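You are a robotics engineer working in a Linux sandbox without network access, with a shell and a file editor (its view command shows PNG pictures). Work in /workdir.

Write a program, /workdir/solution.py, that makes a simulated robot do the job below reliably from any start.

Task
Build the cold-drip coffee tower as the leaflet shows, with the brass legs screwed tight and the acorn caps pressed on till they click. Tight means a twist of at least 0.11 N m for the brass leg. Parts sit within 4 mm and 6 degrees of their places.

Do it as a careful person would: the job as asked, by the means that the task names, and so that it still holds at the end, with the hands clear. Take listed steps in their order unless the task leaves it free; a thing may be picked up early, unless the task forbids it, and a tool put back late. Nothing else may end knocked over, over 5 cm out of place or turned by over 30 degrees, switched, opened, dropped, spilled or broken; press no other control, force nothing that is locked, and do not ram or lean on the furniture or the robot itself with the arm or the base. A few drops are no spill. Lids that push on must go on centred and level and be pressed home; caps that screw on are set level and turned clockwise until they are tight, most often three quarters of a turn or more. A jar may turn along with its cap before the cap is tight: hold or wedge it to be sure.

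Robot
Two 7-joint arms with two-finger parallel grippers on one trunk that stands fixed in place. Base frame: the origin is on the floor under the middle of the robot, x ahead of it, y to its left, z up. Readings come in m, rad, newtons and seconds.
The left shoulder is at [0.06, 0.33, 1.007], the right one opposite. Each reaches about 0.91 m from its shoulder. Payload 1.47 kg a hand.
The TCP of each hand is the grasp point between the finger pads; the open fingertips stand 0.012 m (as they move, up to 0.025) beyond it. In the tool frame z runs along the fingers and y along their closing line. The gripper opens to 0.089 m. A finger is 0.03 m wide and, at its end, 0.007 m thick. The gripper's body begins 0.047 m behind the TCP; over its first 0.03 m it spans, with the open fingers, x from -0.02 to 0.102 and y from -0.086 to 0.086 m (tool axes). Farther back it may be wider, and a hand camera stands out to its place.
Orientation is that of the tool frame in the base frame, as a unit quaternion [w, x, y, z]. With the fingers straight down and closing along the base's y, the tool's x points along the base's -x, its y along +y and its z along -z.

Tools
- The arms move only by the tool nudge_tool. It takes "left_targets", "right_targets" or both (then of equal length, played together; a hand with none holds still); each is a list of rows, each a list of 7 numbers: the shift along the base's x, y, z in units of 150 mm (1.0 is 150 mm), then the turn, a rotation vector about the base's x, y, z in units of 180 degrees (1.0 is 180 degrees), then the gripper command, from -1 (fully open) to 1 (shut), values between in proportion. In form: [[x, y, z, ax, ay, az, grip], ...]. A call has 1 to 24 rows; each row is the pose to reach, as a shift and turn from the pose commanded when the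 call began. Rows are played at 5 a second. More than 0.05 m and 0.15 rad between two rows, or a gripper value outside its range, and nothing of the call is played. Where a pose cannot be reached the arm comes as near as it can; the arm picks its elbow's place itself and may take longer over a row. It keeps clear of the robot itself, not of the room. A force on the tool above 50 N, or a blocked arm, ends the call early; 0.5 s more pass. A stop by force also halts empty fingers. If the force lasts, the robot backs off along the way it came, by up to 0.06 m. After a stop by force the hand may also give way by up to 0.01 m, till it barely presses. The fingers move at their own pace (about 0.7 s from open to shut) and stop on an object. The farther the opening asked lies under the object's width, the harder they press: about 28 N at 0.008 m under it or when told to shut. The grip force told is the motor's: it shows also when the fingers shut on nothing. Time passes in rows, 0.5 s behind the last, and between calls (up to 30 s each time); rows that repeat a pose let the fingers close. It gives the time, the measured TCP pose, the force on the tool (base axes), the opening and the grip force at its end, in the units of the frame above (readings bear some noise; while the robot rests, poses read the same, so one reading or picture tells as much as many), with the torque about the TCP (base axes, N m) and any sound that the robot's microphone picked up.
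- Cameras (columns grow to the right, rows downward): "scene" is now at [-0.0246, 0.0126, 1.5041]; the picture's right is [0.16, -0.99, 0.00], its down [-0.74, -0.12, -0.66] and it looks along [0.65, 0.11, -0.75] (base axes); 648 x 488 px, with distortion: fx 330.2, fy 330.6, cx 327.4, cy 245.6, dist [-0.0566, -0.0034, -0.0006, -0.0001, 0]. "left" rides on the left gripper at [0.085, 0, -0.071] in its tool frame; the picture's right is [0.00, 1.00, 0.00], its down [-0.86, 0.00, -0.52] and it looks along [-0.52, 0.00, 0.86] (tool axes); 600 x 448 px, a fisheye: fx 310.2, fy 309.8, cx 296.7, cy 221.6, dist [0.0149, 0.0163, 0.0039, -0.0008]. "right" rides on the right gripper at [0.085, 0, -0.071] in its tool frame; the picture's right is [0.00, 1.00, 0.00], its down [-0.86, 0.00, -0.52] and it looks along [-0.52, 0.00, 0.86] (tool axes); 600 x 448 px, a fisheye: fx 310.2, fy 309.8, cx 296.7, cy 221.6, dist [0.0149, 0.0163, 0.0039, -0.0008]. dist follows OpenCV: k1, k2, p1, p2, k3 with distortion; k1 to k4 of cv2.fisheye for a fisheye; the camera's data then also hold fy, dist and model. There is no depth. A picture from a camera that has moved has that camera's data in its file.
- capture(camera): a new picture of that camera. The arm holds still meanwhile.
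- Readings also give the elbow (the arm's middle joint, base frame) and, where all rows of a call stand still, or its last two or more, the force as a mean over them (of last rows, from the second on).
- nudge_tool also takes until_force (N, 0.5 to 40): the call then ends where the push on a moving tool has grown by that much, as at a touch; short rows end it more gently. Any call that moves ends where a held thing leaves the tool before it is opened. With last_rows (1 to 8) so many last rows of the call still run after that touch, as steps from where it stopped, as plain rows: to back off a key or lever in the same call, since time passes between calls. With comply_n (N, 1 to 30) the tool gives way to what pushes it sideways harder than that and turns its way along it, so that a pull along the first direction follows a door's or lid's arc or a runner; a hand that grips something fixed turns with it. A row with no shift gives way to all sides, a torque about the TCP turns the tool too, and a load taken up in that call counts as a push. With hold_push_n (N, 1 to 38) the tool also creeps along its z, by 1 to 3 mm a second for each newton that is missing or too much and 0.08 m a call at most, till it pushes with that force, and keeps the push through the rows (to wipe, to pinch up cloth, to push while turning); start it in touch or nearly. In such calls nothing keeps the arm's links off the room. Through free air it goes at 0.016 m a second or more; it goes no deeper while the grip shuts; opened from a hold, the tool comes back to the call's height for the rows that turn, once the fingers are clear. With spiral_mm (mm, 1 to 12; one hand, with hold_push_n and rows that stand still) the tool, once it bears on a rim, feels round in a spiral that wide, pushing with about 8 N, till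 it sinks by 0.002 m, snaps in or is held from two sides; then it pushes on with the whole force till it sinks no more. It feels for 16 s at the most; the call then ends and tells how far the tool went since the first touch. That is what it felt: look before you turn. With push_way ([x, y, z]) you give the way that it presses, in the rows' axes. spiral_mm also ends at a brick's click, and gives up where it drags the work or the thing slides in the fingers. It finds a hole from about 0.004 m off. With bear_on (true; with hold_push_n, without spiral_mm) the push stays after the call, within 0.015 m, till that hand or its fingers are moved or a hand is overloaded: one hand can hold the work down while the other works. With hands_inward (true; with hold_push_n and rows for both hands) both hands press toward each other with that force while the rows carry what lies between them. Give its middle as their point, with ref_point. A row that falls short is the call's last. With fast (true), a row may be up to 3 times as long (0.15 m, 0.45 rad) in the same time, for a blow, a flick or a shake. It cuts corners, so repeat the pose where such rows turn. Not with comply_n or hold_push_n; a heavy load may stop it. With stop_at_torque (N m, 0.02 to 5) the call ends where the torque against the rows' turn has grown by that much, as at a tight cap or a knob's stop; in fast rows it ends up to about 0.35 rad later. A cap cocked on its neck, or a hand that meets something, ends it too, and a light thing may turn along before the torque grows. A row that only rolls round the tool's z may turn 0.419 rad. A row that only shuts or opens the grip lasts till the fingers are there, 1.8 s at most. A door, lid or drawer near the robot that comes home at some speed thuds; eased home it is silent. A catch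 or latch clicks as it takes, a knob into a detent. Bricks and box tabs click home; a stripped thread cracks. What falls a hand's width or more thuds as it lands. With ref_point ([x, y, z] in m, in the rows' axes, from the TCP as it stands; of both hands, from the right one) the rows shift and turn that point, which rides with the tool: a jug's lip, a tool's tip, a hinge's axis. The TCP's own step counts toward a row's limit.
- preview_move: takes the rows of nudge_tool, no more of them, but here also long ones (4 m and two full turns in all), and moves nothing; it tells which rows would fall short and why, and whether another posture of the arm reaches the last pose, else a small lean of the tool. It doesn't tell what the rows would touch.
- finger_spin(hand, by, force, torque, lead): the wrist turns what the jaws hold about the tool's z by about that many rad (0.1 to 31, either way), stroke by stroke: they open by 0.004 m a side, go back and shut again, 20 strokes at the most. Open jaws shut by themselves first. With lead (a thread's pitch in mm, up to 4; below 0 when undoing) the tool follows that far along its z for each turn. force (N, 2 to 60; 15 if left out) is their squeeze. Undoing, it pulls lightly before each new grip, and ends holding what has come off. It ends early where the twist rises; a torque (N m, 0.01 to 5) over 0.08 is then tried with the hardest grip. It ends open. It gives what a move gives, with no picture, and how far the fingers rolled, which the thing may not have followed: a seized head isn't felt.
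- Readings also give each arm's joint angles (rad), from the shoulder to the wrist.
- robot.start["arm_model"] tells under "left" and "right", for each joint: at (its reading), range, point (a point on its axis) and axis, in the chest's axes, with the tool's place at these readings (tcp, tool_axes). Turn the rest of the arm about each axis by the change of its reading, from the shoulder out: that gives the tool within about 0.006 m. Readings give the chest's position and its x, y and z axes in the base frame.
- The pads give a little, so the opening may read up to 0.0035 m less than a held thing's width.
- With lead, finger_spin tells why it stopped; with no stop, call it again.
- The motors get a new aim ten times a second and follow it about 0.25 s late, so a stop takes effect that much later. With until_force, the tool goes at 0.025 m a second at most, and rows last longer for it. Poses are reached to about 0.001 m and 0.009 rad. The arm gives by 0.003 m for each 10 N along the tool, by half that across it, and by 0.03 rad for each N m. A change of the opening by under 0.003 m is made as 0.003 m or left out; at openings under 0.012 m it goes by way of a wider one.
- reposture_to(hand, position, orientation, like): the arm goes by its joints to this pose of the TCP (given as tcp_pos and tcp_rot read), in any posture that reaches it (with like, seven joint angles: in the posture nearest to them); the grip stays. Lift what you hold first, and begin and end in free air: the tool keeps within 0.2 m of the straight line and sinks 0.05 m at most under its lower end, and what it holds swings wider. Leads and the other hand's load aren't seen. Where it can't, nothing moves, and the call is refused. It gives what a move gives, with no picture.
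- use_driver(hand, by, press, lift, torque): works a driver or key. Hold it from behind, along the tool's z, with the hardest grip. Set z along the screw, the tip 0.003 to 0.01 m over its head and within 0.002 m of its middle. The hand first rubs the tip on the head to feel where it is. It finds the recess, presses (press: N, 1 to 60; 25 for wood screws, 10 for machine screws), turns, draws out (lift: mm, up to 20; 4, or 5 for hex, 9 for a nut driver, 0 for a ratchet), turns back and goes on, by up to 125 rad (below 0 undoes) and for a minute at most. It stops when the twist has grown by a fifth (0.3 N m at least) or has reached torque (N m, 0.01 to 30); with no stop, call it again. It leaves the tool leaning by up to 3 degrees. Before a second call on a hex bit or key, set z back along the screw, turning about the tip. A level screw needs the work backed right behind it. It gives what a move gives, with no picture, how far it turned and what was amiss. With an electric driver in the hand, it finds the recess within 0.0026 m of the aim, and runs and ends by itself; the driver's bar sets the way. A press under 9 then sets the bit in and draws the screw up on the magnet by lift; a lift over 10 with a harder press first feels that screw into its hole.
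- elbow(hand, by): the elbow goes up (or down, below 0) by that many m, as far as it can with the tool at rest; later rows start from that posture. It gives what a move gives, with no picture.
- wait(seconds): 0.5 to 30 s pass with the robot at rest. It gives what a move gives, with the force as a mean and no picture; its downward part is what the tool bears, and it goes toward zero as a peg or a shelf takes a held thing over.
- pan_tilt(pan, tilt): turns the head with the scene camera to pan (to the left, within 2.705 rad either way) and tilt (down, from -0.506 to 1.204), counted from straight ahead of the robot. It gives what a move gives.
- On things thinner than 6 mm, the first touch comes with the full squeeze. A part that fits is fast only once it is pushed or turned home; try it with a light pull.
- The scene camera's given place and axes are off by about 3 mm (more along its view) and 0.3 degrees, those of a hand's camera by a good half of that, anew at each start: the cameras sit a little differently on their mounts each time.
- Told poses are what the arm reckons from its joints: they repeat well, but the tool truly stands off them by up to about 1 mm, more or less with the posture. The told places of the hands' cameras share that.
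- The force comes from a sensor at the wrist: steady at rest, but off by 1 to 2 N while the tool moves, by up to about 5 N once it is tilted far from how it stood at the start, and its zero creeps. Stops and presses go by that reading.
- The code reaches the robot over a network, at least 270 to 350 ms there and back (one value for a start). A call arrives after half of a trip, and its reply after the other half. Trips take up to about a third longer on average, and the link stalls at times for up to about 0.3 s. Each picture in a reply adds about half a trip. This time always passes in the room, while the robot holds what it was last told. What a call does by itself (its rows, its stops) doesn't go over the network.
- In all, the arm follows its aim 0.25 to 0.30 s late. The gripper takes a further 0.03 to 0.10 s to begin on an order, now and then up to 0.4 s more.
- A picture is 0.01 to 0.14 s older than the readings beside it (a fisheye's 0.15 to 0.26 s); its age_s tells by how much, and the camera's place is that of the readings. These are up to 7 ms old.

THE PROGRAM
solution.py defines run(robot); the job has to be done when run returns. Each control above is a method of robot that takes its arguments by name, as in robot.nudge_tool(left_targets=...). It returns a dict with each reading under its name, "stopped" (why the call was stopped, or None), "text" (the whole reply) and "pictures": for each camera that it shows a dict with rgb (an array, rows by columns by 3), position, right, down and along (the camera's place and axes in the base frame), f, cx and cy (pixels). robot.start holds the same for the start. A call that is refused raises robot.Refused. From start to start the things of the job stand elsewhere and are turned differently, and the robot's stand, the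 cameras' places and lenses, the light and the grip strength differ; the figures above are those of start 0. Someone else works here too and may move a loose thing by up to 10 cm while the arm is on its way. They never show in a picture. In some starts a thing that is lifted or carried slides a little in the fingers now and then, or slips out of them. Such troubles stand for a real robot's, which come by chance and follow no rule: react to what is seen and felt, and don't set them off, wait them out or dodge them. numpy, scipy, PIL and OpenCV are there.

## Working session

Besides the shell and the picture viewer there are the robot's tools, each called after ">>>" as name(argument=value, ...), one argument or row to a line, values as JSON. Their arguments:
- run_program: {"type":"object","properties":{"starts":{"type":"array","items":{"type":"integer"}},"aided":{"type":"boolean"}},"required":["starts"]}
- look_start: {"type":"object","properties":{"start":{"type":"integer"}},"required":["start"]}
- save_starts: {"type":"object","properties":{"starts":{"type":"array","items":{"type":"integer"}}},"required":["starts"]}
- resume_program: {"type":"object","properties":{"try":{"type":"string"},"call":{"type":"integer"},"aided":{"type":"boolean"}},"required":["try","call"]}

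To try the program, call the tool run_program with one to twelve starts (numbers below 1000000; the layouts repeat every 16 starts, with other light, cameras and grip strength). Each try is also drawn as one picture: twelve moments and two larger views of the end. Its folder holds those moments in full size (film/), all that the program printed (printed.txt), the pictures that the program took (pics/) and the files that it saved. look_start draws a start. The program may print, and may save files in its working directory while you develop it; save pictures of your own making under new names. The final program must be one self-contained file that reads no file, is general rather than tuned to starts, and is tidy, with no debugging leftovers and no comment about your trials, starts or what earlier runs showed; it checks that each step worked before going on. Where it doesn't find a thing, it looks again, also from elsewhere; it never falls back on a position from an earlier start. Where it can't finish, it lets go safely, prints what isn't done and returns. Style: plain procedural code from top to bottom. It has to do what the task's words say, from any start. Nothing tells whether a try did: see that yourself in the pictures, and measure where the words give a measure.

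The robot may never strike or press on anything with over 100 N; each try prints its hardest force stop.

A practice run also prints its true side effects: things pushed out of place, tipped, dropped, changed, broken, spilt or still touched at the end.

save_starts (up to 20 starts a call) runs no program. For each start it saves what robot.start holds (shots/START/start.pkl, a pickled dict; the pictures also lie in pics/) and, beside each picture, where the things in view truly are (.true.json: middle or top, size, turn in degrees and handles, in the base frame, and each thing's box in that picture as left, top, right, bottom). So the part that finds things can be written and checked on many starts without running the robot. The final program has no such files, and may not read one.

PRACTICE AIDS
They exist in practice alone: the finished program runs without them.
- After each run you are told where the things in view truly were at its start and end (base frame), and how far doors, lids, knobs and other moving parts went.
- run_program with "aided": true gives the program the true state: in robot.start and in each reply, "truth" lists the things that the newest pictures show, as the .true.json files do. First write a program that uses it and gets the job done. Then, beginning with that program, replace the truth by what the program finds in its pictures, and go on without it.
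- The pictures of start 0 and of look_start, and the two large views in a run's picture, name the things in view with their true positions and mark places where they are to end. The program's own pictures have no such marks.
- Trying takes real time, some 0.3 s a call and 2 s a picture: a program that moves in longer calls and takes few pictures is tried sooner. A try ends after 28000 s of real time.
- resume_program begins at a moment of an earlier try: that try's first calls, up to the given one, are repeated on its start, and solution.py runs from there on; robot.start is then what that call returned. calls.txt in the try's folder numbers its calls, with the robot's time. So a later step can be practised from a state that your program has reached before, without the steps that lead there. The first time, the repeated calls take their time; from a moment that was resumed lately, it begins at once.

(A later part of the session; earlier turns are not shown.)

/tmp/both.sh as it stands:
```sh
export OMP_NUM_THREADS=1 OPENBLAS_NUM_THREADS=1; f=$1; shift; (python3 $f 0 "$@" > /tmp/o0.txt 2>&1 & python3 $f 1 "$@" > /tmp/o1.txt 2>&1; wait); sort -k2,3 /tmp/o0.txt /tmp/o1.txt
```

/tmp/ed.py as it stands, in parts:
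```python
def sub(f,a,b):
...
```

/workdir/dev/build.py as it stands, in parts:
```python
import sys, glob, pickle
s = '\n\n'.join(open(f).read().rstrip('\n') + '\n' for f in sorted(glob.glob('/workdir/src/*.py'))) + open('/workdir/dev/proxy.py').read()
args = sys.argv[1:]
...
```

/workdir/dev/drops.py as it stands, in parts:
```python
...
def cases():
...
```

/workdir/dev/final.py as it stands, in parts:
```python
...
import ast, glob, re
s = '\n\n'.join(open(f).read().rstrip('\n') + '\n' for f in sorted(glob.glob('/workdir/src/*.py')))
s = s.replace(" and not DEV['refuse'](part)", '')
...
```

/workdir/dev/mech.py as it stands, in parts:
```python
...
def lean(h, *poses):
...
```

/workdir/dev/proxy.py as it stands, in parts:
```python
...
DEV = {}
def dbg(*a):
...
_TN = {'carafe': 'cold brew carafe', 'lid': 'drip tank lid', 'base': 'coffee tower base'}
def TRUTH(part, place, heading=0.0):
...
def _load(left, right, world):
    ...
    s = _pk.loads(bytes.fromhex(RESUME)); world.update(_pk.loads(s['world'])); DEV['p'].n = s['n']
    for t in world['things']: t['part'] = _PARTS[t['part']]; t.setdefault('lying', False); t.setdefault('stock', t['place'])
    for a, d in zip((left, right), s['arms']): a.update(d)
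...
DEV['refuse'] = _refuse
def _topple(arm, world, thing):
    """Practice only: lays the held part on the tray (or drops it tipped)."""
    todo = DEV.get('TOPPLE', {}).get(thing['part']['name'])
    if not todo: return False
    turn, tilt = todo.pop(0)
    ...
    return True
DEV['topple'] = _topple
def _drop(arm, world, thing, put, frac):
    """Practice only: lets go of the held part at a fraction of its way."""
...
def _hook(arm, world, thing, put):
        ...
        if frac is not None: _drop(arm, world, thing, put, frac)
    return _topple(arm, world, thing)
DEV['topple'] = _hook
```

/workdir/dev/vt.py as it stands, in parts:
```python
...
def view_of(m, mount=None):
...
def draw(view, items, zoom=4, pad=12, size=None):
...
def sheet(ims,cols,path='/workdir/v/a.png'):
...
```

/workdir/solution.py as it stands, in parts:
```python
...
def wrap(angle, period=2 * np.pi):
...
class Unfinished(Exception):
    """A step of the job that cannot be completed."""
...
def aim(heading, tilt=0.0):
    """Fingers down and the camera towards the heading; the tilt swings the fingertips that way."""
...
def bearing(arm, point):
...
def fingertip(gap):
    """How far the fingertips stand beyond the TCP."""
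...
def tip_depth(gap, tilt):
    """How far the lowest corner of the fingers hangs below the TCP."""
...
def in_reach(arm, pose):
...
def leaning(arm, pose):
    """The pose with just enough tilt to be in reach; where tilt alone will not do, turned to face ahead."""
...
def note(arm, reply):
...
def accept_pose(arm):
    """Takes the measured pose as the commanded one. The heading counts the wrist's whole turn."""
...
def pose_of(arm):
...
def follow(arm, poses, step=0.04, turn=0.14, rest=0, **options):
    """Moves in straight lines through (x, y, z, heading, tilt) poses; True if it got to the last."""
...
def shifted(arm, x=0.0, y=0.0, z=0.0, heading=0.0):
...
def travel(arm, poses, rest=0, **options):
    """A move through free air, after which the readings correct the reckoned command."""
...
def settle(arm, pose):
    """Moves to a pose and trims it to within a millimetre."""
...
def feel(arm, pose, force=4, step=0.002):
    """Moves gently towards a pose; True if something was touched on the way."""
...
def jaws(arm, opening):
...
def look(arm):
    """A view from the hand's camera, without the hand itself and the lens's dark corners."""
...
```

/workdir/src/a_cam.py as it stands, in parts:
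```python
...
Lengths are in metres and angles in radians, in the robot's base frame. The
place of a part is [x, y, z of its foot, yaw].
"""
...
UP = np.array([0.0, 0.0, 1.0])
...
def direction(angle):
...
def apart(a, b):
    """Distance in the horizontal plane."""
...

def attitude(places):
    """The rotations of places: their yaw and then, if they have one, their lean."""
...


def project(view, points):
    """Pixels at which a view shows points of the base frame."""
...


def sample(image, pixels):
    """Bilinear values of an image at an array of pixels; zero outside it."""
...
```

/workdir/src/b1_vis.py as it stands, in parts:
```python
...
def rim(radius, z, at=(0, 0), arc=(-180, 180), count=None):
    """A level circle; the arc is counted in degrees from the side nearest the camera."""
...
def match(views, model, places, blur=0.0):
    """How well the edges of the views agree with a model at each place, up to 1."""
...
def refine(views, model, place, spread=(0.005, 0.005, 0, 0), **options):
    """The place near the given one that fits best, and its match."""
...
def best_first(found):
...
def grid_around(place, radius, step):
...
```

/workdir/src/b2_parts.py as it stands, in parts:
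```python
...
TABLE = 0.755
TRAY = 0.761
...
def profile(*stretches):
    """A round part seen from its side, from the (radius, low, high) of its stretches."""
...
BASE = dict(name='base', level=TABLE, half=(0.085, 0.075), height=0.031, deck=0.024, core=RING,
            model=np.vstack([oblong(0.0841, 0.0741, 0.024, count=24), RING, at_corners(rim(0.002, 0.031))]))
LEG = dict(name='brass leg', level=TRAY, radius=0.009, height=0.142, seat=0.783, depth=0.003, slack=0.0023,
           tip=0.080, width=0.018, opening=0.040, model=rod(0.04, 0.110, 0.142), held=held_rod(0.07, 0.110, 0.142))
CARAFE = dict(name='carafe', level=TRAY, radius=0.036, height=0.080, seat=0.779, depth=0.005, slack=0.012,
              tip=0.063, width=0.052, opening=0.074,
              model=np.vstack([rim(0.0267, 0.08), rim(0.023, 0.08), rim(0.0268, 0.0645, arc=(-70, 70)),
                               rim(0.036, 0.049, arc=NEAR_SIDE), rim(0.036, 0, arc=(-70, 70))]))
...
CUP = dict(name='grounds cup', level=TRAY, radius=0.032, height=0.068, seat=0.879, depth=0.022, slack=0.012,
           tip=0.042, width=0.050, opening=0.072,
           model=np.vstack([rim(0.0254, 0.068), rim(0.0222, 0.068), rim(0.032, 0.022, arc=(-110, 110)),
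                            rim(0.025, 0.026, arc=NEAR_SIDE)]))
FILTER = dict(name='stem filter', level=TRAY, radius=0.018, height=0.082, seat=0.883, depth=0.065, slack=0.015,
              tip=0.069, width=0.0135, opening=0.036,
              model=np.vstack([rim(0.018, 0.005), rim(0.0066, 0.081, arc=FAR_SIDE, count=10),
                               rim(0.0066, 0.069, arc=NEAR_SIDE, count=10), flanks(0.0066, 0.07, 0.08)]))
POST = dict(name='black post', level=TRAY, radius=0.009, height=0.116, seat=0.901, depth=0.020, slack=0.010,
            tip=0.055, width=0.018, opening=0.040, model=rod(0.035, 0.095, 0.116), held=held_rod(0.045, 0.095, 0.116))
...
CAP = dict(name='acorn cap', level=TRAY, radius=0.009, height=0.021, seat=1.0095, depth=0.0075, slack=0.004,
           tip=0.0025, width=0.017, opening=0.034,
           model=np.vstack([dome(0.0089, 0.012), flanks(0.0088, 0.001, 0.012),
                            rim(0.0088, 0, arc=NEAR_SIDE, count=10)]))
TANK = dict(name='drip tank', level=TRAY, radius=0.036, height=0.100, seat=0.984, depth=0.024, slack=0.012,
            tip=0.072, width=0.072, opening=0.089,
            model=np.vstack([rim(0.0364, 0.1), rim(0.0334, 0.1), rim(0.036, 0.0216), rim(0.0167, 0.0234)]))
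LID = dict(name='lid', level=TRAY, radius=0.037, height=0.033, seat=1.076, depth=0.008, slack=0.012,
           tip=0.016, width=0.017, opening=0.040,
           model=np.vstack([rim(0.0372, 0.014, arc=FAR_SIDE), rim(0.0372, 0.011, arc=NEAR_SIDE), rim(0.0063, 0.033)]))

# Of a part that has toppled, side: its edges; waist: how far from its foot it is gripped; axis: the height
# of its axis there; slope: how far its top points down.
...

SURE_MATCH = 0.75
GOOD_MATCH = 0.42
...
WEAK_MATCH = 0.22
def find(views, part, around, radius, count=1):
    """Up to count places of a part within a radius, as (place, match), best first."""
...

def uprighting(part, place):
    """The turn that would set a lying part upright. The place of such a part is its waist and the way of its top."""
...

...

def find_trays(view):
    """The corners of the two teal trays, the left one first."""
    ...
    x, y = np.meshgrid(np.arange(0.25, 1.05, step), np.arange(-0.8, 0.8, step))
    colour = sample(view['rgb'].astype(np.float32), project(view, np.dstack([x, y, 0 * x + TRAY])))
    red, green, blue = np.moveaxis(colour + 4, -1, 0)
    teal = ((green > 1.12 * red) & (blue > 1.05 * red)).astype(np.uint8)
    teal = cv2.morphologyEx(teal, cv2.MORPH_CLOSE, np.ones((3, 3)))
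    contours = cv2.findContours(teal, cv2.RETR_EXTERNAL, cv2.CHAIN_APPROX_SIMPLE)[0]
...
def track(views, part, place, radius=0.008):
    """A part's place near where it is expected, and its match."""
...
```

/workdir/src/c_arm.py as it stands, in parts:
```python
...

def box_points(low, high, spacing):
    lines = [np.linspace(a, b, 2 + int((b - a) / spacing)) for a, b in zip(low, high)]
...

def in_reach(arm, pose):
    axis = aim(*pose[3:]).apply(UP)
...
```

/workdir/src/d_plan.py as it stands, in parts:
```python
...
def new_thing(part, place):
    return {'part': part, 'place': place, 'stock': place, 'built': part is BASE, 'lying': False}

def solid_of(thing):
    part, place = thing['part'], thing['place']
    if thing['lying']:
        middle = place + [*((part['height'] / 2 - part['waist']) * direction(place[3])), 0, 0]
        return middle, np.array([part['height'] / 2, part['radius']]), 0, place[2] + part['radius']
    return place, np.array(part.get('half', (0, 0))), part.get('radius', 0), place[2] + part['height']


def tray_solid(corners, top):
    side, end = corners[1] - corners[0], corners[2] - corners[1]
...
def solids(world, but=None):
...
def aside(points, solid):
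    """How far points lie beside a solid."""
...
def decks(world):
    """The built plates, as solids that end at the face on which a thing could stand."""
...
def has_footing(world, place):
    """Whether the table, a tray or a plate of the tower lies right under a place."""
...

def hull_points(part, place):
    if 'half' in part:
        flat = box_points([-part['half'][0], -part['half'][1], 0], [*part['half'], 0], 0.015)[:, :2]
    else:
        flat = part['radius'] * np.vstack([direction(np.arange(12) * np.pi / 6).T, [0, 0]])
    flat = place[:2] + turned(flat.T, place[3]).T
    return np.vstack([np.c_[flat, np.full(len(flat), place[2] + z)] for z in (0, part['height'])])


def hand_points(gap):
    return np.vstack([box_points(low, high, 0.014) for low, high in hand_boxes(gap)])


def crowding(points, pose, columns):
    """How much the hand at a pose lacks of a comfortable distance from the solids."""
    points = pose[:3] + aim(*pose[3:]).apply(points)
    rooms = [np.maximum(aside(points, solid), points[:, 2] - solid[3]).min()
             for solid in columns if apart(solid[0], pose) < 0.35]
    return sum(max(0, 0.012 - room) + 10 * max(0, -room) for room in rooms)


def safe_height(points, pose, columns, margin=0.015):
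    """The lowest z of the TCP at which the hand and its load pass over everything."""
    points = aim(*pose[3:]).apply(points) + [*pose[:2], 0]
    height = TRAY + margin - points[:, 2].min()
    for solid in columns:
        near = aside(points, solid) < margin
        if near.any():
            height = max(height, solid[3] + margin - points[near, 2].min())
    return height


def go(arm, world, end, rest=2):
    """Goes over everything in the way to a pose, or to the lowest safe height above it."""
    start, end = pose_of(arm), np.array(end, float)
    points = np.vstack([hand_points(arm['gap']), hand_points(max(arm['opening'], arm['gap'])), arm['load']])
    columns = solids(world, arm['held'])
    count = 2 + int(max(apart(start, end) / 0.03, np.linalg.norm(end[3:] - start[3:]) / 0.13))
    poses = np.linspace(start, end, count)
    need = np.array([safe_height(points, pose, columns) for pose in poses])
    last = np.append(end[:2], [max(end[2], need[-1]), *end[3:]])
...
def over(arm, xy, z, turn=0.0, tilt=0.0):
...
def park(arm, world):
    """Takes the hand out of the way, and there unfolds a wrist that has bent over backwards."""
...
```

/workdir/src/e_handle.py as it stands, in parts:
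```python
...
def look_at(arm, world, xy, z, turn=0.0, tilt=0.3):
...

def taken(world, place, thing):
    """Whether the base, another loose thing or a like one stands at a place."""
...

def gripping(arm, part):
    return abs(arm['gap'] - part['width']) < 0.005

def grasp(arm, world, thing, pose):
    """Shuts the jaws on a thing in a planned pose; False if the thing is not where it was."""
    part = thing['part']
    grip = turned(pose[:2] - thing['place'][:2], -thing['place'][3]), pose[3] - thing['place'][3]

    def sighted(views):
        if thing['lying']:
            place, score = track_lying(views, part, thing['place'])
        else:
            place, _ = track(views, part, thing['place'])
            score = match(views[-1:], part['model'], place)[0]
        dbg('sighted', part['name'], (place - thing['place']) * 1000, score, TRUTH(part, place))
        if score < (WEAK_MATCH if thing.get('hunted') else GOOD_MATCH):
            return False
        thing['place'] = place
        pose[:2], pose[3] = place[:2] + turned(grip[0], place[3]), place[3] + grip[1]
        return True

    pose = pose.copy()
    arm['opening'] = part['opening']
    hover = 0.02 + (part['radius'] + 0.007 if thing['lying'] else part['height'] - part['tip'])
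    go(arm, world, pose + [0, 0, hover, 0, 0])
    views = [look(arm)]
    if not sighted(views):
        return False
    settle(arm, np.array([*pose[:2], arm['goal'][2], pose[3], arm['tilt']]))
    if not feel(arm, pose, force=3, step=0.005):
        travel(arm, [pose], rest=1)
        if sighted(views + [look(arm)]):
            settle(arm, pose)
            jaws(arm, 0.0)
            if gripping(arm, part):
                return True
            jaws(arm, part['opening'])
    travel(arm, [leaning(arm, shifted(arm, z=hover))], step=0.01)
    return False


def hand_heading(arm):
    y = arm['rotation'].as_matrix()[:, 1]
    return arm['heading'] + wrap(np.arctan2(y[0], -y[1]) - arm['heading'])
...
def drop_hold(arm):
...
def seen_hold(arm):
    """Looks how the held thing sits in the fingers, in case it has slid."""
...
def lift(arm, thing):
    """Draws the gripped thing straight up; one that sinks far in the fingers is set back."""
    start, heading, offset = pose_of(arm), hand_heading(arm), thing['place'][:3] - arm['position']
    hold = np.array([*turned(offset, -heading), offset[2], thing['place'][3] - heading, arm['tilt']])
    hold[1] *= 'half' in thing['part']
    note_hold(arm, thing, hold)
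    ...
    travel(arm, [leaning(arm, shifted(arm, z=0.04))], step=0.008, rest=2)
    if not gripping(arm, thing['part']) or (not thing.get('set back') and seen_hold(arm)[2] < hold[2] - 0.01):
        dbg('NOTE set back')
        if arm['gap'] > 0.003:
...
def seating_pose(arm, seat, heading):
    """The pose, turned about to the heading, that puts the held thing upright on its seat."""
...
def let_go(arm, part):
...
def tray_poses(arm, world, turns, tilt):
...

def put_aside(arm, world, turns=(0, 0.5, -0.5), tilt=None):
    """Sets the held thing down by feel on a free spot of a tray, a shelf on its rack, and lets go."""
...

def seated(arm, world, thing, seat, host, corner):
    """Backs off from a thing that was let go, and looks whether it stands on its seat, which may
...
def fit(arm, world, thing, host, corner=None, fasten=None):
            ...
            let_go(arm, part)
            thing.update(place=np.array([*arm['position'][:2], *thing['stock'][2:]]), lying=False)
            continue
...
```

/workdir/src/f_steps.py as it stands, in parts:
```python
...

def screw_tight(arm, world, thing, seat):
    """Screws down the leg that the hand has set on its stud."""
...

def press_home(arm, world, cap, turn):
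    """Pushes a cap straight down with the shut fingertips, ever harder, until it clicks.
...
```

```bash
cd /workdir; cat > /tmp/e2.py <<'E'
exec(open('/tmp/ed.py').read())
def between(f,a,b,new):
    f='/workdir/src/'+f; s=open(f).read(); i=s.index(a); j=s.index(b,i); open(f,'w').write(s[:i]+new+s[j:])
sub('a_cam.py','''place of a part is [x, y, z of its foot, yaw].''','''place of a part is [x, y, z of its foot, yaw]. That of a part which has fallen
askew goes on with its lean, the x and y of a rotation vector.''')
sub('a_cam.py','''def project(view, points):''','''def is_askew(place):
    return len(place) > 4


def on_axis(places, height):
    """The point of a part's axis that is so far from its foot."""
    return places[..., :3] + attitude(places).apply(height * UP)


def lean_towards(place, heading):
    """By what angle a part's top leans towards a heading."""
    axis = attitude(place).apply(UP)
    return float(np.arctan2(axis[:2] @ direction(heading), axis[2]))


def project(view, points):''')
between('b2_parts.py','# Of a part that has toppled','SURE_MATCH =','''# side: the edges of a part that has toppled; waist: how far from its foot it is gripped when askew.
LEG.update(waist=0.09, side=profile((0.0088, 0, 0.110), (0.0039, 0.114, 0.141)))
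CARAFE.update(waist=0.076, side=profile((0.036, 0, 0.049), (0.0267, 0.0645, 0.08)))
CUP.update(waist=0.055, side=profile((0.0254, 0.026, 0.068), (0.032, 0.022, 0.026)))
FILTER.update(waist=0.076, side=np.vstack([profile((0.002, 0.008, 0.067), (0.0066, 0.069, 0.082)), rim(0.018, 0.003)]))
POST.update(waist=0.075, side=profile((0.0088, 0, 0.095), (0.0039, 0.099, 0.115)))
CAP.update(waist=0.018, side=CAP['model'])
TANK.update(waist=0.07, side=profile((0.036, 0.023, 0.1), (0.0165, 0.008, 0.022), (0.005, 0, 0.008)))
LID.update(waist=0.024)

TOPPLED = 0.8
''')
between('b2_parts.py','def uprighting(','def find_trays(','''def hull_points(part, place):
    if 'half' in part:
        flat = box_points([-part['half'][0], -part['half'][1], 0], [*part['half'], 0], 0.015)[:, :2]
    else:
        flat = part['radius'] * np.vstack([direction(np.arange(12) * np.pi / 6).T, [0, 0]])
    points = np.vstack([np.c_[flat, np.full(len(flat), z)] for z in (0, part['height'])])
    return place[:3] + attitude(place).apply(points)


def edges_at(part, lean):
    return part.get('side', part['model']) if lean > TOPPLED else part['model']


def is_teal(view, points, margin=1.12):
    """Whether a view shows the colour of the trays at points."""
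    red, green, blue = np.moveaxis(sample(view['rgb'].astype(np.float32), project(view, points)) + 4, -1, 0)
    return (green > margin * red) & (blue > 1.05 * red)


def is_bare_tray(view, part, places):
    """Whether a view shows a tray where the waist of a round part would be."""
    return is_teal(view, on_axis(places, part.get('waist', 0)), 1.3) & ('waist' in part)


def track_askew(views, part, place):
    """The place of a part that lies askew near the given one, and its match."""
    return refine(views, edges_at(part, np.linalg.norm(place[4:])), place,
                  (0.005, 0.005, 0.005, 0.03 * ('half' in part), 0.08, 0.08))


def guess_askew(view, part, around, radius, leans):
    """Places on a level at which one view might show a part with one of the leans."""
    if 'half' in part:
        stances = [(yaw, 0, 0) for yaw in np.arange(0, np.pi, 0.06)]
    else:
        stances = [(0, *(lean * direction(way))) for lean in leans
                   for way in np.arange(0, 2 * np.pi, min(0.3, 0.016 / part['height']) / np.sin(lean))]
    model, guesses, kept = edges_at(part, leans[0]), [], []
    for stance in stances:
        hull = hull_points(part, np.array([0, 0, 0, *stance]))
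        foot = around[:3] - [*hull[:, :2].mean(0), hull[:, 2].min()]
        places = np.pad(grid_around(np.zeros(4), radius, 0.004), ((0, 0), (0, 2))) + [*foot, *stance]
        scores = match([view], model[::1 + len(model) // 40], places, blur=1.8) - is_bare_tray(view, part, places)
        for _ in range(3):
            guesses.append((places[scores.argmax()], scores.max()))
            scores[np.hypot(*(places - guesses[-1][0])[:, :2].T) < 0.015] = -1
    for place, _ in best_first(guesses):
        middle = on_axis(place, part['height'] / 2)
        if len(kept) < 30 and sum(apart(middle, other) < 0.015 for _, other in kept) < 4:
            kept.append((place, middle))
    return [place for place, _ in kept]


def find_askew(views, part, around, radius):
    """Likely places of a part that has fallen on or against something, as (place, match), best first.
    Guesses from single views are rocked, and moved along their lines of sight, until all views agree."""
    random, found = np.random.default_rng(0), []
    spread = np.array([0.002, 0.002, 0.002, 0.03 * ('half' in part), 0.08, 0.08])
    for leans in [(0.01, 0.3, 0.6)] + [(1.0, 1.3, 1.6, 1.9)] * ('side' in part):
        model = edges_at(part, leans[0])
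        for view, rise in zip(views[-2:], (0, 0.015)):
            for place in guess_askew(view, part, around[:3] + rise * UP, radius, leans):
                sight = (view['position'] - place[:3]) / (view['position'][2] - place[2])
                for scale, blur in ((1, 2.5), (0.6, 2), (0.35, 1.3), (0.2, 1.0)):
                    steps = random.normal(size=(300, 7)) * scale * (np.arange(300) > 0)[:, None]
                    trials = place + steps[:, :6] * spread
                    trials[:, :3] += (0.015 * steps[:, 6:] * sight + attitude(place).apply(part['height'] / 2 * UP)
                                      - attitude(trials).apply(part['height'] / 2 * UP))
                    place = trials[match(views, model[::1 + len(model) // 40], trials, blur).argmax()]
                if sum(is_bare_tray(other, part, place) for other in views) < len(views) / 2:
                    found.append((place, match(views, model, place)[0]))
    return best_first(track_askew(views, part, place) for place, _ in best_first(found)[:30])


''')
sub('b2_parts.py','''    colour = sample(view['rgb'].astype(np.float32), project(view, np.dstack([x, y, 0 * x + TRAY])))
    red, green, blue = np.moveaxis(colour + 4, -1, 0)
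    teal = ((green > 1.12 * red) & (blue > 1.05 * red)).astype(np.uint8)
''','''    teal = is_teal(view, np.dstack([x, y, 0 * x + TRAY])).astype(np.uint8)
''')
s=open('/workdir/src/c_arm.py').read(); i=s.index('def box_points'); j=s.index('def in_reach'); bp=s[i:j]
sub('c_arm.py',bp,''); sub('a_cam.py','def attitude(',bp+'def attitude(')
between('d_plan.py','def hull_points(','def hand_points','')
sub('d_plan.py',", 'lying': False}","}")
between('d_plan.py',"    if thing['lying']:","    return place, np.array(part.get('half'",'''    if is_askew(place):
        hull = hull_points(part, place)
        return box_solid(cv2.boxPoints(cv2.minAreaRect(hull[:, :2].astype(np.float32))), hull[:, 2].max())
''')
import re
for f in ('d_plan.py','f_steps.py'):
    p='/workdir/src/'+f; s=open(p).read(); open(p,'w').write(s.replace('tray_solid','box_solid'))
E
python3 /tmp/e2.py; cat > /tmp/t9.py <<'E'
exec(open('/workdir/dev/drops.py').read())
half=int(sys.argv[1]); out={}; names=sys.argv[2:]
def awkward(c):
    t=c['truth']
    return t and t['centre'][2]>0.5 and not (t['tilt']<2 and min(abs(t['foot_top_z'][0]-z) for z in (TABLE,TRAY,0.779))<0.002)
for c in [c for c in cases() if awkward(c) and (not names or c['part']['name'].split()[-1] in names)][half::2]:
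    t=c['truth']; part=c['part']; t0=time.time()
    V=[view_of(m,c['mount']) for m in c['ms'][:2]]
    F=find_askew(V,part,np.array([*c['around'][:2],TRAY,0]),0.125)
    mid=lambda p: on_axis(p,part['height']/2); lean=lambda p: np.degrees(np.linalg.norm(p[4:]))
    others=[u['centre'] for m in c['ms'] for u in m['truth'] if u['centre']!=t['centre'] and 'shelf' not in u['name'] and 'base' not in u['name']]
    err=lambda p: np.linalg.norm(mid(p)-t['centre'])*1000
    F=[f for f in F if min(np.linalg.norm(mid(f[0])-np.array(others),axis=1),default=1)>0.02 or err(f[0])<8]
    good=[f for f in F if err(f[0])<8]; bad=[f for f in F if err(f[0])>=30]
    print(c['id'],part['name'],'t',t['tilt'],'| OK' if err(F[0][0])<8 else '| NEAR %.2f e%.0f'%(F[0][1],err(F[0][0])) if err(F[0][0])<30 else '| MISS', *(['%.2f e%.1f t%.0f'%(good[0][1],err(good[0][0]),lean(good[0][0]))] if good else []),'| bad',*(['%.2f e%.0f t%.0f z%.3f'%(bad[0][1],err(bad[0][0]),lean(bad[0][0]),mid(bad[0][0])[2])] if bad else []),'%.0fs'%(time.time()-t0),flush=True)
E
timeout 570 bash /tmp/both.sh /tmp/t9.py
```

```text
72.6 black post t 90 | OK 0.72 e2.1 t88 | bad 25s
72.8 black post t 115 | OK 0.70 e0.9 t114 | bad 0.65 e134 t90 z0.763 27s
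75.6 black post t 90 | OK 0.75 e5.2 t81 | bad 0.58 e33 t61 z0.762 24s
76.6 black post t 90 | OK 0.82 e1.5 t88 | bad 0.53 e73 t13 z0.831 25s
81.2 black post t 90 | OK 0.71 e4.5 t86 | bad 0.58 e76 t28 z0.744 25s
81.3 black post t 90 | OK 0.76 e2.0 t89 | bad 0.53 e43 t21 z0.772 26s
81.4 black post t 90 | OK 0.70 e2.2 t83 | bad 0.54 e151 t35 z0.824 25s
812.3 black post t 86 | OK 0.72 e0.9 t86 | bad 0.54 e68 t1 z0.802 22s
812.4 black post t 74 | OK 0.76 e2.1 t74 | bad 0.46 e120 t23 z0.829 23s
83.3 black post t 84 | OK 0.62 e1.5 t88 | bad 0.61 e169 t40 z0.788 21s
84.4 black post t 90 | OK 0.64 e2.0 t84 | bad 0.59 e36 t60 z0.748 23s
70.1 brass leg t 90 | OK 0.62 e2.4 t91 | bad 0.53 e109 t19 z0.856 38s
72.0 brass leg t 90 | OK 0.75 e1.2 t88 | bad 0.63 e32 t91 z0.765 35s
72.1 brass leg t 0 | OK 0.79 e1.9 t1 | bad 0.64 e106 t92 z0.763 33s
75.0 brass leg t 90 | OK 0.61 e0.5 t89 | bad 0.54 e37 t79 z0.790 31s
75.2 brass leg t 90 | NEAR 0.68 e13 0.62 e5.4 t72 | bad 0.60 e31 t95 z0.751 36s
76.2 brass leg t 72 | OK 0.65 e4.3 t82 | bad 0.59 e35 t94 z0.772 31s
75.8 carafe t 19 | NEAR 0.61 e8 0.36 e3.4 t117 | bad 0.44 e41 t20 z0.788 22s
76.9 carafe t 90 | OK 0.54 e3.4 t93 | bad 0.39 e41 t58 z0.787 23s
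81.5 carafe t 0 | OK 0.68 e0.8 t0 | bad 0.37 e113 t56 z0.765 20s
83.5 carafe t 35 | OK 0.63 e4.0 t30 | bad 0.47 e32 t22 z0.818 19s
84.5 carafe t 22 | OK 0.69 e1.3 t22 | bad 0.42 e130 t18 z0.750 20s
70.11 drip tank t 80 | OK 0.52 e1.2 t82 | bad 0.32 e103 t46 z0.792 33s
72.11 drip tank t 76 | OK 0.47 e2.3 t75 | bad 0.38 e139 t7 z0.822 32s
75.10 drip tank t 90 | OK 0.56 e1.0 t89 | bad 0.34 e61 t68 z0.781 31s
83.8 drip tank t 90 | OK 0.63 e1.0 t91 | bad 0.56 e32 t110 z0.793 28s
84.8 drip tank t 90 | OK 0.48 e1.8 t89 | bad 0.43 e105 t14 z0.731 27s
70.9 grounds cup t 99 | OK 0.60 e5.7 t94 | bad 0.53 e126 t114 z0.791 20s
72.10 grounds cup t 26 | MISS 0.63 e1.5 t26 | bad 0.63 e121 t43 z0.751 20s
75.9 grounds cup t 50 | OK 0.62 e1.2 t49 | bad 0.58 e135 t27 z0.807 19s
76.10 grounds cup t 99 | OK 0.62 e1.3 t95 | bad 0.46 e149 t48 z0.818 19s
83.6 grounds cup t 6 | OK 0.71 e1.9 t6 | bad 0.44 e39 t23 z0.767 17s
84.6 grounds cup t 92 | OK 0.64 e6.0 t88 | bad 0.51 e150 t18 z0.811 17s
72.12 lid t 148 | NEAR 0.65 e11 0.42 e3.5 t26 | bad 0.38 e115 t42 z0.765 6s
83.9 lid t 21 | OK 0.67 e1.6 t23 | bad 0.41 e142 t11 z0.823 4s
70.5 narrow-hole shelf t 8 | OK 0.86 e1.4 t8 | bad 0.25 e33 t7 z0.797 11s
72.5 narrow-hole shelf t 8 | OK 0.83 e0.8 t8 | bad 0.24 e38 t5 z0.780 11s
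76.5 narrow-hole shelf t 4 | OK 0.71 e1.6 t4 | bad 0.26 e125 t18 z0.789 10s
812.1 narrow-hole shelf t 21 | OK 0.83 e0.3 t21 | bad 0.30 e31 t7 z0.758 10s
84.1 narrow-hole shelf t 8 | OK 0.83 e1.4 t8 | bad 0.29 e173 t6 z0.746 9s
81.7 stem filter t 65 | MISS | bad 0.56 e51 t106 z0.771 20s
812.7 stem filter t 104 | MISS 0.51 e2.3 t110 | bad 0.53 e169 t89 z0.762 18s
83.7 stem filter t 77 | MISS | bad 0.52 e139 t110 z0.810 20s
84.7 stem filter t 10 | OK 0.60 e3.7 t14 | bad 0.46 e50 t104 z0.765 18s
70.4 wide-hole shelf t 31 | NEAR 0.36 e16 0.25 e7.9 t16 | bad 0.21 e120 t16 z0.761 13s
72.4 wide-hole shelf t 9 | OK 0.84 e1.1 t8 | bad 0.26 e150 t5 z0.772 12s
75.4 wide-hole shelf t 14 | OK 0.82 e0.9 t14 | bad 0.25 e34 t10 z0.764 10s
81.0 wide-hole shelf t 7 | OK 0.83 e1.0 t7 | bad 0.23 e107 t10 z0.779 11s
812.0 wide-hole shelf t 6 | OK 0.79 e0.7 t5 | bad 0.21 e33 t16 z0.762 10s
83.0 wide-hole shelf t 5 | OK 0.77 e0.9 t6 | bad 0.24 e161 t7 z0.766 9s
84.0 wide-hole shelf t 3 | OK 0.75 e1.0 t2 | bad 0.25 e159 t4 z0.773 10s
```

```bash
cd /workdir; cat > /tmp/t11.py <<'E'
exec(open('/workdir/dev/drops.py').read())
ims=[]
for c in cases():
    if c['id'] not in sys.argv[1:]: continue
    part=c['part']; V=[view_of(m,c['mount']) for m in c['ms'][:2]]
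    F=find_askew(V,part,np.array([*c['around'][:2],TRAY,0]),0.125); K=[]
    for p,s in F:
        if all(apart(p,q)>0.02 for q,_ in K): K.append((p,s))
    for p,s in K[:4]:
        for v in V:
            im=draw(v,[(edges_at(part,np.linalg.norm(p[4:])),p)],size=230,pad=25); cv2.putText(im,'%.2f'%s,(3,16),0,0.55,(255,255,0),2); ims.append(im)
sheet(ims,8)
E
python3 /tmp/t11.py 81.7 812.7 83.7 75.2
```

```text
(no output)
```

View /workdir/v/a.png

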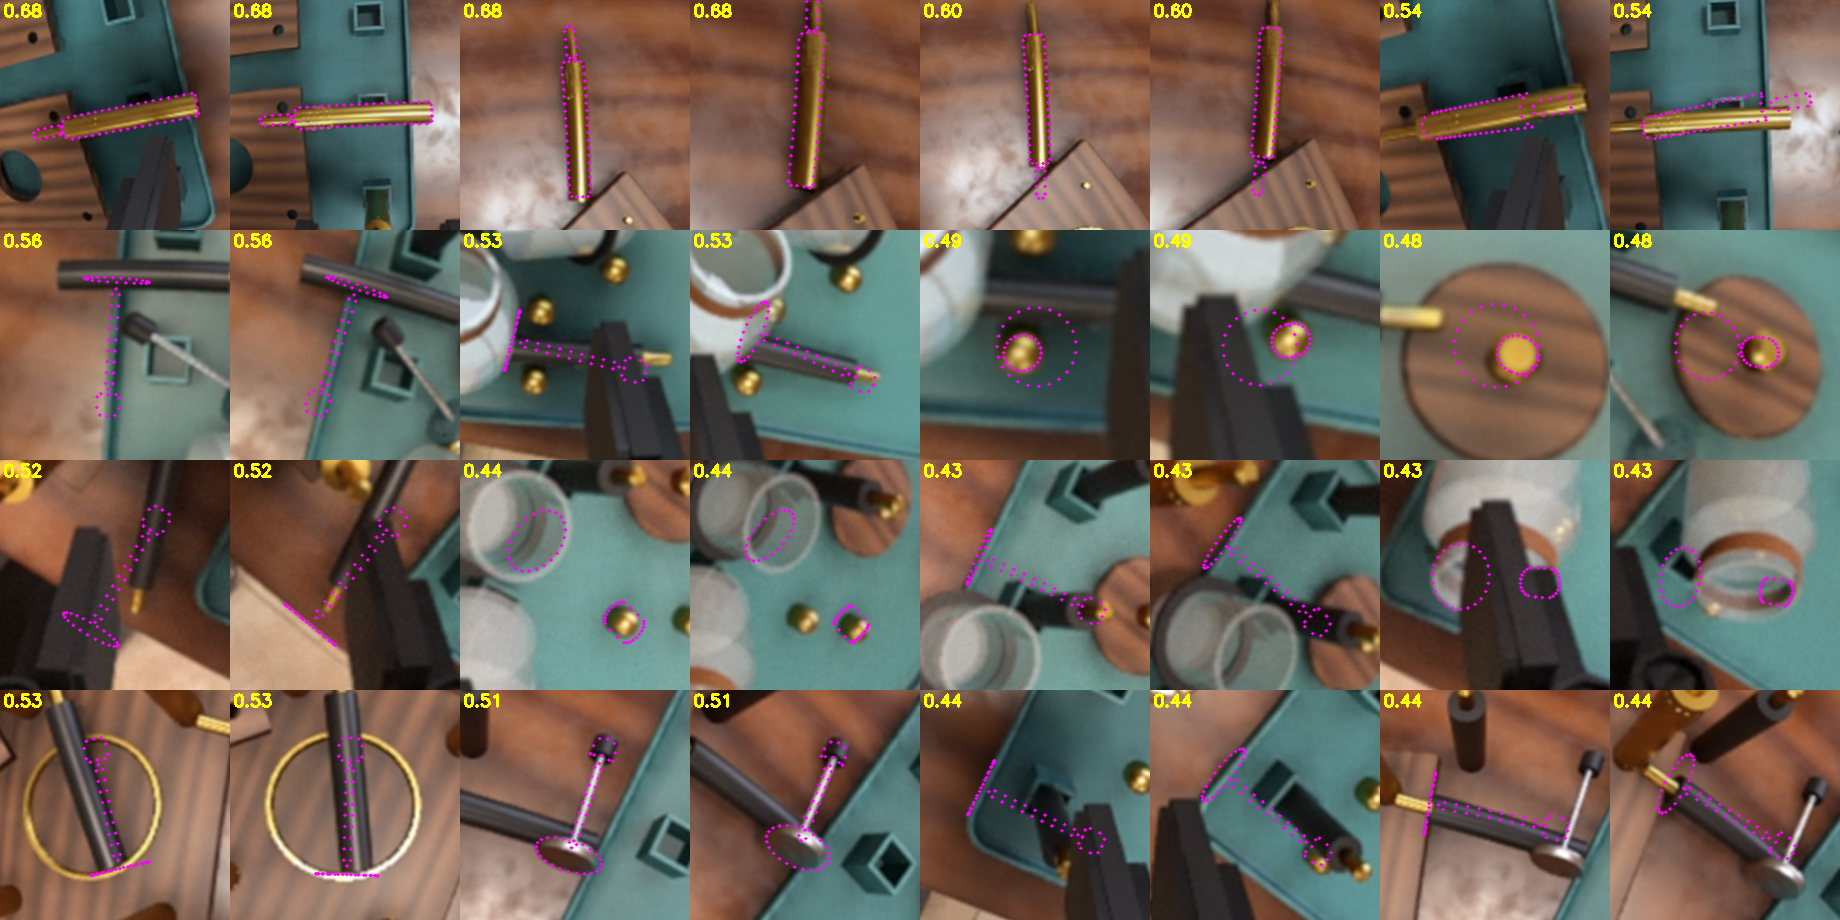

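```bash
cd /workdir; cat > /tmp/e3.py <<'E'
exec(open('/tmp/ed.py').read())
def between(f,a,b,new):
    f='/workdir/src/'+f; s=open(f).read(); i=s.index(a); j=s.index(b,i); open(f,'w').write(s[:i]+new+s[j:])
between('b2_parts.py','# side: the edges','TOPPLED =','''# For a part that has fallen, waist: how far from its foot it is gripped; sway: how far it may lean when it
# is let go; side: its edges once it has toppled.
LEG.update(waist=0.09, sway=0.07, side=profile((0.0088, 0, 0.110), (0.0039, 0.114, 0.141)))
CARAFE.update(waist=0.076, sway=0.3, side=profile((0.036, 0, 0.049), (0.0267, 0.0645, 0.08)))
CUP.update(waist=0.055, sway=0.35, side=profile((0.0254, 0.026, 0.068), (0.032, 0.022, 0.026)))
FILTER.update(waist=0.077, sway=0.25, side=profile((0.018, 0, 0.005), (0.002, 0.008, 0.067), (0.0066, 0.069, 0.082)))
POST.update(waist=0.075, sway=0.08, side=profile((0.0088, 0, 0.095), (0.0039, 0.099, 0.115)))
CAP.update(waist=0.018, sway=0.45, side=CAP['model'])
TANK.update(waist=0.07, sway=0.07, side=profile((0.036, 0.023, 0.1), (0.0165, 0.008, 0.022), (0.005, 0, 0.008)))
LID.update(waist=0.024, sway=0.3)

''')
between('e_handle.py','def taken(','def gripping(','''def middle_of(part, place):
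    return on_axis(place, part['height'] / 2)


def taken(world, place, thing):
    """Whether the base, another loose thing or a like one stands at a place."""
    others = [other for other in world['things']
              if other['part'] is BASE or other['part'] is thing['part'] or not other['built']]
    return any(aside(place[None], solid_of(other))[0] < 0 and abs(other['place'][2] - place[2]) < 0.015
               for other in others if other is not thing)


def could_lie(world, place, thing):
    """Whether a fallen thing at a place would be above the table and not inside another thing."""
    part, middle = thing['part'], middle_of(thing['part'], place)
    return min(place[2], on_axis(place, part['height'])[2]) > TABLE - 0.005 and all(
        np.linalg.norm(middle_of(other['part'], other['place']) - middle) > 0.015
        for other in world['things'] if other is not thing)


def look_closer(arm, world, thing, place):
    """Searches a small spot for a fallen thing from near by; its place and match."""
    part, middle = thing['part'], middle_of(thing['part'], place)
    views = [look_at(arm, world, middle[:2] + [-0.06, y], middle[2] + 0.14) for y in (0.06, -0.06)]
    found = find_askew(views, part, np.array([*middle[:2], hull_points(part, place)[:, 2].min() - 0.005]), 0.035)
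    found.append(track_askew(views, part, place))
    dbg('closer', [(round(score, 2), np.round((middle_of(part, other) - middle) * 1000), round(np.degrees(np.linalg.norm(other[4:])))) for other, score in best_first(found)[:1]], TRUTH6(part, best_first(found)[0][0]))
    return best_first(item for item in found if could_lie(world, item[0], thing))[:1]


def hunt(arm, world, thing):
    """Looks for a loose thing, standing or fallen, from more and more sides until it is found."""
    part, around = thing['part'], thing['place']
    if is_askew(around):
        around = np.array([*middle_of(part, around)[:2], TRAY, 0])
    height = max(1.0, around[2] + 0.17)
    floors = {TRAY, TABLE, *(deck[3] for deck in decks(world) if apart(deck[0], around) < 0.15)}
    perches = {around[2], part['level']} - floors
    views = [look_at(arm, world, around[:2] - [0.03, 0], height)]
    for x, y, radius in ((-0.09, 0.08, 0.125), (-0.09, -0.08, 0.2), (0.04, 0, 0.28)):
        views = views[-2:] + [look_at(arm, world, around[:2] + [x, y], height)]
        found = best_first(item for level in floors | perches
                           for item in find(views, part, np.array([*around[:2], level, 0]), radius, 5)
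                           if (level in perches or has_footing(world, item[0])) and not taken(world, item[0], thing))
        standing = found[0][1] if found else 0
        dbg('hunt', part['name'], standing, found and found[0][0])
        if standing < SURE_MATCH and part is not BASE:
            fallen = best_first(item for level in floors if level == TRAY or level > TRAY + 0.05
                                for item in find_askew(views, part, np.array([*around[:2], level]), radius)
                                if could_lie(world, item[0], thing))
            dbg('hunt askew', fallen and (fallen[0][1], fallen[0][0], TRUTH6(part, fallen[0][0])))
            if fallen and fallen[0][1] > max(GOOD_MATCH, standing + 0.06):
                found = look_closer(arm, world, thing, fallen[0][0])
        if found and found[0][1] > GOOD_MATCH + 0.06:
            thing.update(place=found[0][0], hunted=True)
            return
    raise Unfinished(f"the {part['name']} cannot be found")


''')
between('e_handle.py','def grasp(','def hand_heading(','''def grasp(arm, world, thing, pose):
    """Shuts the jaws on a thing in a planned pose; False if the thing is not where it was."""
    part = thing['part']
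    offset, turn = attitude(thing['place']).inv().apply(pose[:3] - thing['place'][:3]), pose[3] - thing['place'][3]

    def sighted(views):
        if is_askew(thing['place']):
            place, score = track_askew(views, part, thing['place'])
            dbg('sighted', part['name'], (place - thing['place']) * 1000, score, TRUTH6(part, place))
        else:
            place, _ = track(views, part, thing['place'])
            score = match(views[-1:], part['model'], place)[0]
            dbg('sighted', part['name'], (place - thing['place']) * 1000, score, TRUTH(part, place))
        if score < (WEAK_MATCH if thing.get('hunted') else GOOD_MATCH):
            return False
        thing['place'] = place
        pose[:4] = *(place[:3] + attitude(place).apply(offset)), place[3] + turn
        return True

    pose = pose.copy()
    arm['opening'] = part['opening']
    hover = solid_of(thing)[3] + 0.02 + tip_depth(part['width'], pose[4]) - pose[2]
    go(arm, world, pose + [0, 0, hover, 0, 0])
    views = [look(arm)]
    if not sighted(views):
        return False
    settle(arm, np.array([*pose[:2], arm['goal'][2], pose[3], arm['tilt']]))
    height = arm['position'][2] + 0.001 if feel(arm, pose, force=3, step=0.005) else pose[2]
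    if height < pose[2] + 0.004:
        travel(arm, [np.array([*pose[:2], height, *pose[3:]])], rest=1)
        if sighted(views + [look(arm)]):
            settle(arm, np.array([*pose[:2], height, *pose[3:]]))
            jaws(arm, 0.0)
            if gripping(arm, part):
                return True
            jaws(arm, part['opening'])
    travel(arm, [leaning(arm, shifted(arm, z=hover))], step=0.01)
    return False


''')
s=open('/workdir/src/e_handle.py').read()
sub('e_handle.py',"""    height = arm['position'][2] + 0.001 if feel(arm, pose, force=3, step=0.005) else pose[2]
""","""    touched = feel(arm, pose, force=3, step=0.005)
    height = arm['position'][2] + 0.001 if touched else pose[2]
""")
between('e_handle.py',"    start, heading, offset = pose_of(arm)","    hold[1] *=",'''    start, heading, place = pose_of(arm), hand_heading(arm), thing['place']
    upright = arm['tilt'] + lean_towards(place, heading)
    offset = (aim(0, upright) * aim(heading, arm['tilt']).inv()).apply(place[:3] - arm['position'])
    hold = np.array([*offset, place[3] - heading, upright])
''')
sub('e_handle.py',"""    if not gripping(arm, thing['part']) or (not thing.get('set back') and seen_hold(arm)[2] < hold[2] - 0.01):
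""","""    watched = not (thing.get('set back') or is_askew(place))
    if not gripping(arm, thing['part']) or (watched and seen_hold(arm)[2] < hold[2] - 0.01):
""")
between('e_handle.py',"def put_aside(","def seated(",'''def resting_tilt(part, upright):
    """The tilt nearest to upright at which the hand can set a part down without lying on the tray itself."""
    return float(np.clip(upright, -0.3, 1.27 if part['height'] > 0.07 else 1.15))


def put_aside(arm, world, lying=False):
    """Sets the held thing down by feel and lets go: a shelf or the tank on its holder, others on a free spot."""
    thing, upright = arm['held'], arm['hold'][4]
    part, stock = thing['part'], thing['stock']
    if lying:
        poses = tray_poses(arm, world, (0,) if upright > 0 else (1.6, -1.6), upright - np.sign(upright) * np.pi / 2)
    elif 'half' in part or (part is TANK and abs(upright) < 1.4):
        poses = [seating_pose(arm, stock, bearing(arm, stock) + turn) for turn in (0, 0.5, -0.5)]
    else:
        poses = tray_poses(arm, world, (0, 0.5, -0.5), resting_tilt(part, upright))
    points, columns = np.vstack([hand_points(part['opening']), arm['hull']]), solids(world, thing)
    pose = min(poses, key=lambda pose: crowding(points, pose, columns) + 0.02 * apart(pose, stock)
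               + (not in_reach(arm, pose + [0, 0, 0.04, 0, 0])))
    dbg('NOTE aside', pose, thing['stock'], crowding(points, pose, columns), len(poses))
    go(arm, world, pose + [0, 0, 0.03, 0, 0])
    if not feel(arm, pose + [0, 0, 0.012, 0, 0], force=3, step=0.004):
        feel(arm, pose - [0, 0, 0.015, 0, 0], force=3)
    dbg('NOTE down', (arm['position'] - pose[:3]) * 1000)
    middle = arm['position'] + arm['rotation'].apply(arm['hull'].mean(0))
    thing['place'] = np.array([*middle[:2], *stock[2:]])
    let_go(arm, part)
    if pose[4] > 0.8:
        park(arm, world)


def askew_grips(arm, part, place):
    """Ways to hold a part that has fallen, as (pose, whether the hand can then set it upright)."""
    length, across, axis = attitude(place).as_matrix().T
    if 'half' in part:
        reach = (part['half'][1] - part['width'] / 2) * across
        tips = [place[:3] + side * reach + (0.002 - abs(across[2]) * part['width'] / 2) * UP for side in (1, -1)]
        headings = np.arctan2(length[1], length[0]) + np.array([0, np.pi])
    else:
        shares = (1, 0.6, 0.3) if part['radius'] < 0.01 else (1,)
        tips = [on_axis(place, share * part['waist']) - min(0.012, part['width'] / 2 - 0.002) * UP for share in shares]
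        headings = np.arctan2(axis[1], axis[0]) + np.arange(16) * np.pi / 8
        headings = headings[abs(axis[:2] @ direction(headings + np.pi / 2)) < 0.12]
    ways = []
    for tip in tips:
        for heading in bearing(arm, tip) + wrap(headings - bearing(arm, tip)):
            lean = lean_towards(place, heading)
            for tilt in {0.0, 0.25, 0.5, float(np.clip(-lean, -0.15 if part is CAP else -0.3, 0.7))}:
                xy = tip[:2] - fingertip(part['width']) * np.sin(tilt) * direction(heading)
                stands = 'half' in part or (
                    tip is tips[0] and abs(resting_tilt(part, tilt + lean) - tilt - lean) < part['sway'])
                if stands or abs(lean) > TOPPLED:
                    ways.append((np.array([*xy, tip[2] + tip_depth(part['width'], tilt), heading, tilt]), stands))
    return ways


def stand_up(arm, world, thing):
    """Takes a thing that has fallen and sets it down upright; one that cannot be gripped for that is only
    laid somewhere handier. After a failed grip the next best one is tried."""
    part, place = thing['part'], thing['place']
    points, columns = hand_points(part['opening']), solids(world, thing)

    def cost(way):
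        pose, stands = way
        turn, upright = abs(pose[3] - bearing(arm, pose)), abs(pose[4] + lean_towards(place, pose[3]))
        awkward = turn > 2.8 or not in_reach(arm, pose + [0, 0, 0.04, 0, 0])
        return crowding(points, pose, columns) + (0.03 * upright if stands else 0.09 + 0.02 * abs(pose[4])) + (
            0.002 * turn + awkward)

    ways = sorted((way for way in askew_grips(arm, part, place) if cost(way) < 0.35), key=cost)
    dbg('NOTE askew', [(np.round(way[0], 3).tolist(), way[1], round(cost(way), 3)) for way in ways[:4]])
    if not ways:
        raise Unfinished(f"the fallen {part['name']} cannot be gripped")
    pose, stands = ways[thing['fumbles'] % len(ways)]
    if grasp(arm, world, thing, pose):
        lift(arm, thing)
        put_aside(arm, world, lying=not stands)
    else:
        thing['fumbles'] += 1


''')
sub('d_plan.py',"'built': part is BASE}","'built': part is BASE, 'fumbles': 0}")
sub('e_handle.py',"            if thing['lying']:\n","            if is_askew(thing['place']):\n")
sub('e_handle.py',"thing.update(place=np.array([*arm['position'][:2], *thing['stock'][2:]]), lying=False)","thing['place'] = np.array([*arm['position'][:2], *thing['stock'][2:]])")
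between('f_steps.py',"def screw_tight(","def press_home(",'''def borne_twist(arm):
    """Grips the leg between the open jaws and turns on a little; the greatest twist that it bears."""
    idle, most = arm['twist'], 0.0
    jaws(arm, 0.0)
    for _ in range(15):
        follow(arm, [shifted(arm, heading=-0.02)], turn=0.01, rest=3)
        most = max(most, arm['twist'] - idle)
        if most > 0.155:
            break
    jaws(arm, LEG['opening'])
    dbg('NOTE twist', most, _)
    return most


def screw_tight(arm, world, thing, seat):
    """Screws down the leg that the hand has set on its stud."""
    if arm['tilt'] > 0.03:
        let_go(arm, LEG)
        thing.update(place=seat.copy(), hunted=True)
        height = seat[2] + LEG['tip'] + tip_depth(LEG['width'], 0)
        if not any(grasp(arm, world, thing, over(arm, thing['place'], height, turn)) for turn in (0, 0.7, -0.7)):
            raise Unfinished('a brass leg cannot be taken for screwing')
    drop_hold(arm)
    rolled = 0.0
    for _ in range(5):
        note(arm, arm['robot'].finger_spin(hand=arm['name'], by=30, force=15, torque=0.17, lead=1.0))
        accept_pose(arm)
        rolled += sum(abs(float(line.split()[2])) for line in arm['text'].splitlines()
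                      if line.startswith('fingers rolled:'))
        if 'twist' in arm['text'] and borne_twist(arm) > 0.125 and rolled > 20:
            break
    else:
        raise Unfinished('a brass leg does not tighten')
    dbg('rolled', rolled)
    seat[2] = TABLE + 0.024
    thing.update(place=seat.copy(), built=True)
    travel(arm, [over(arm, arm['goal'], arm['goal'][2])])


''')
E
python3 /tmp/e3.py; cat >> dev/proxy.py <<'E'
def TRUTH6(part, place):
    T = [t for t in DEV['p'].truth if t['name'] == _TN.get(part['name'], part['name'])]
    if not T: return ''
    mid = middle_of(part, place); t = min(T, key=lambda t: np.linalg.norm(t['centre'] - mid))
    return 'TRUE-est %.1f %.1f %.1f tilt %s est %.0f' % (*((t['centre'] - mid) * 1000), t['tilt'], np.degrees(np.linalg.norm(place[4:])))
E
sed -i "s/t.setdefault('lying', False)/t.setdefault('fumbles', 0)/" dev/proxy.py
python3 - <<'E'
s=open('/workdir/dev/proxy.py').read()
i=s.index('def _topple'); j=s.index("DEV['topple'] = _topple")
s=s[:i]+s[j:].replace("DEV['topple'] = _topple\n","").replace("return _topple(arm, world, thing)","return False")
open('/workdir/dev/proxy.py','w').write(s)
E
python3 dev/final.py; grep -n "lying'" solution.py; sed -n '/^def fit(/,/^# ---/p' src/e_handle.py
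```

```text
1549 lines
def fit(arm, world, thing, host, corner=None, fasten=None):
    """Takes a thing to its seat on the host, fastens it there and checks it.
    After each mishap the thing is looked for anew, and the work is taken up from there."""
    part, seat = thing['part'], None
    for attempt in range(9):
        if attempt:
            hunt(arm, world, thing)
        arm['opening'] = part['opening']
        try:
            if is_askew(thing['place']):
                stand_up(arm, world, thing)
                continue
            take, put = plan_carry(arm, world, thing, seat_place(part, host, corner))
            if seat is None:
                seat = sight_seat(arm, world, part, host, corner, put)
            if not grasp(arm, world, thing, take):
                continue
            lift(arm, thing)
            if DEV['topple'](arm, world, thing, put): continue
            seat = carry_home(arm, world, seat, host, corner, put)
            if seat is None:
                put_aside(arm, world)
                continue
        except Slipped:
            dbg('SLIPPED')
            let_go(arm, part)
            thing['place'] = np.array([*arm['position'][:2], *thing['stock'][2:]])
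            continue
        if fasten:
            fasten(arm, world, thing, seat)
        else:
            let_go(arm, part)
        thing['clicked'] = part is CAP and 'snap' in arm['heard']
        if seated(arm, world, thing, seat, host, corner):
            return
        seat = None
    raise Unfinished(f"the {part['name']} could not be fitted")
```

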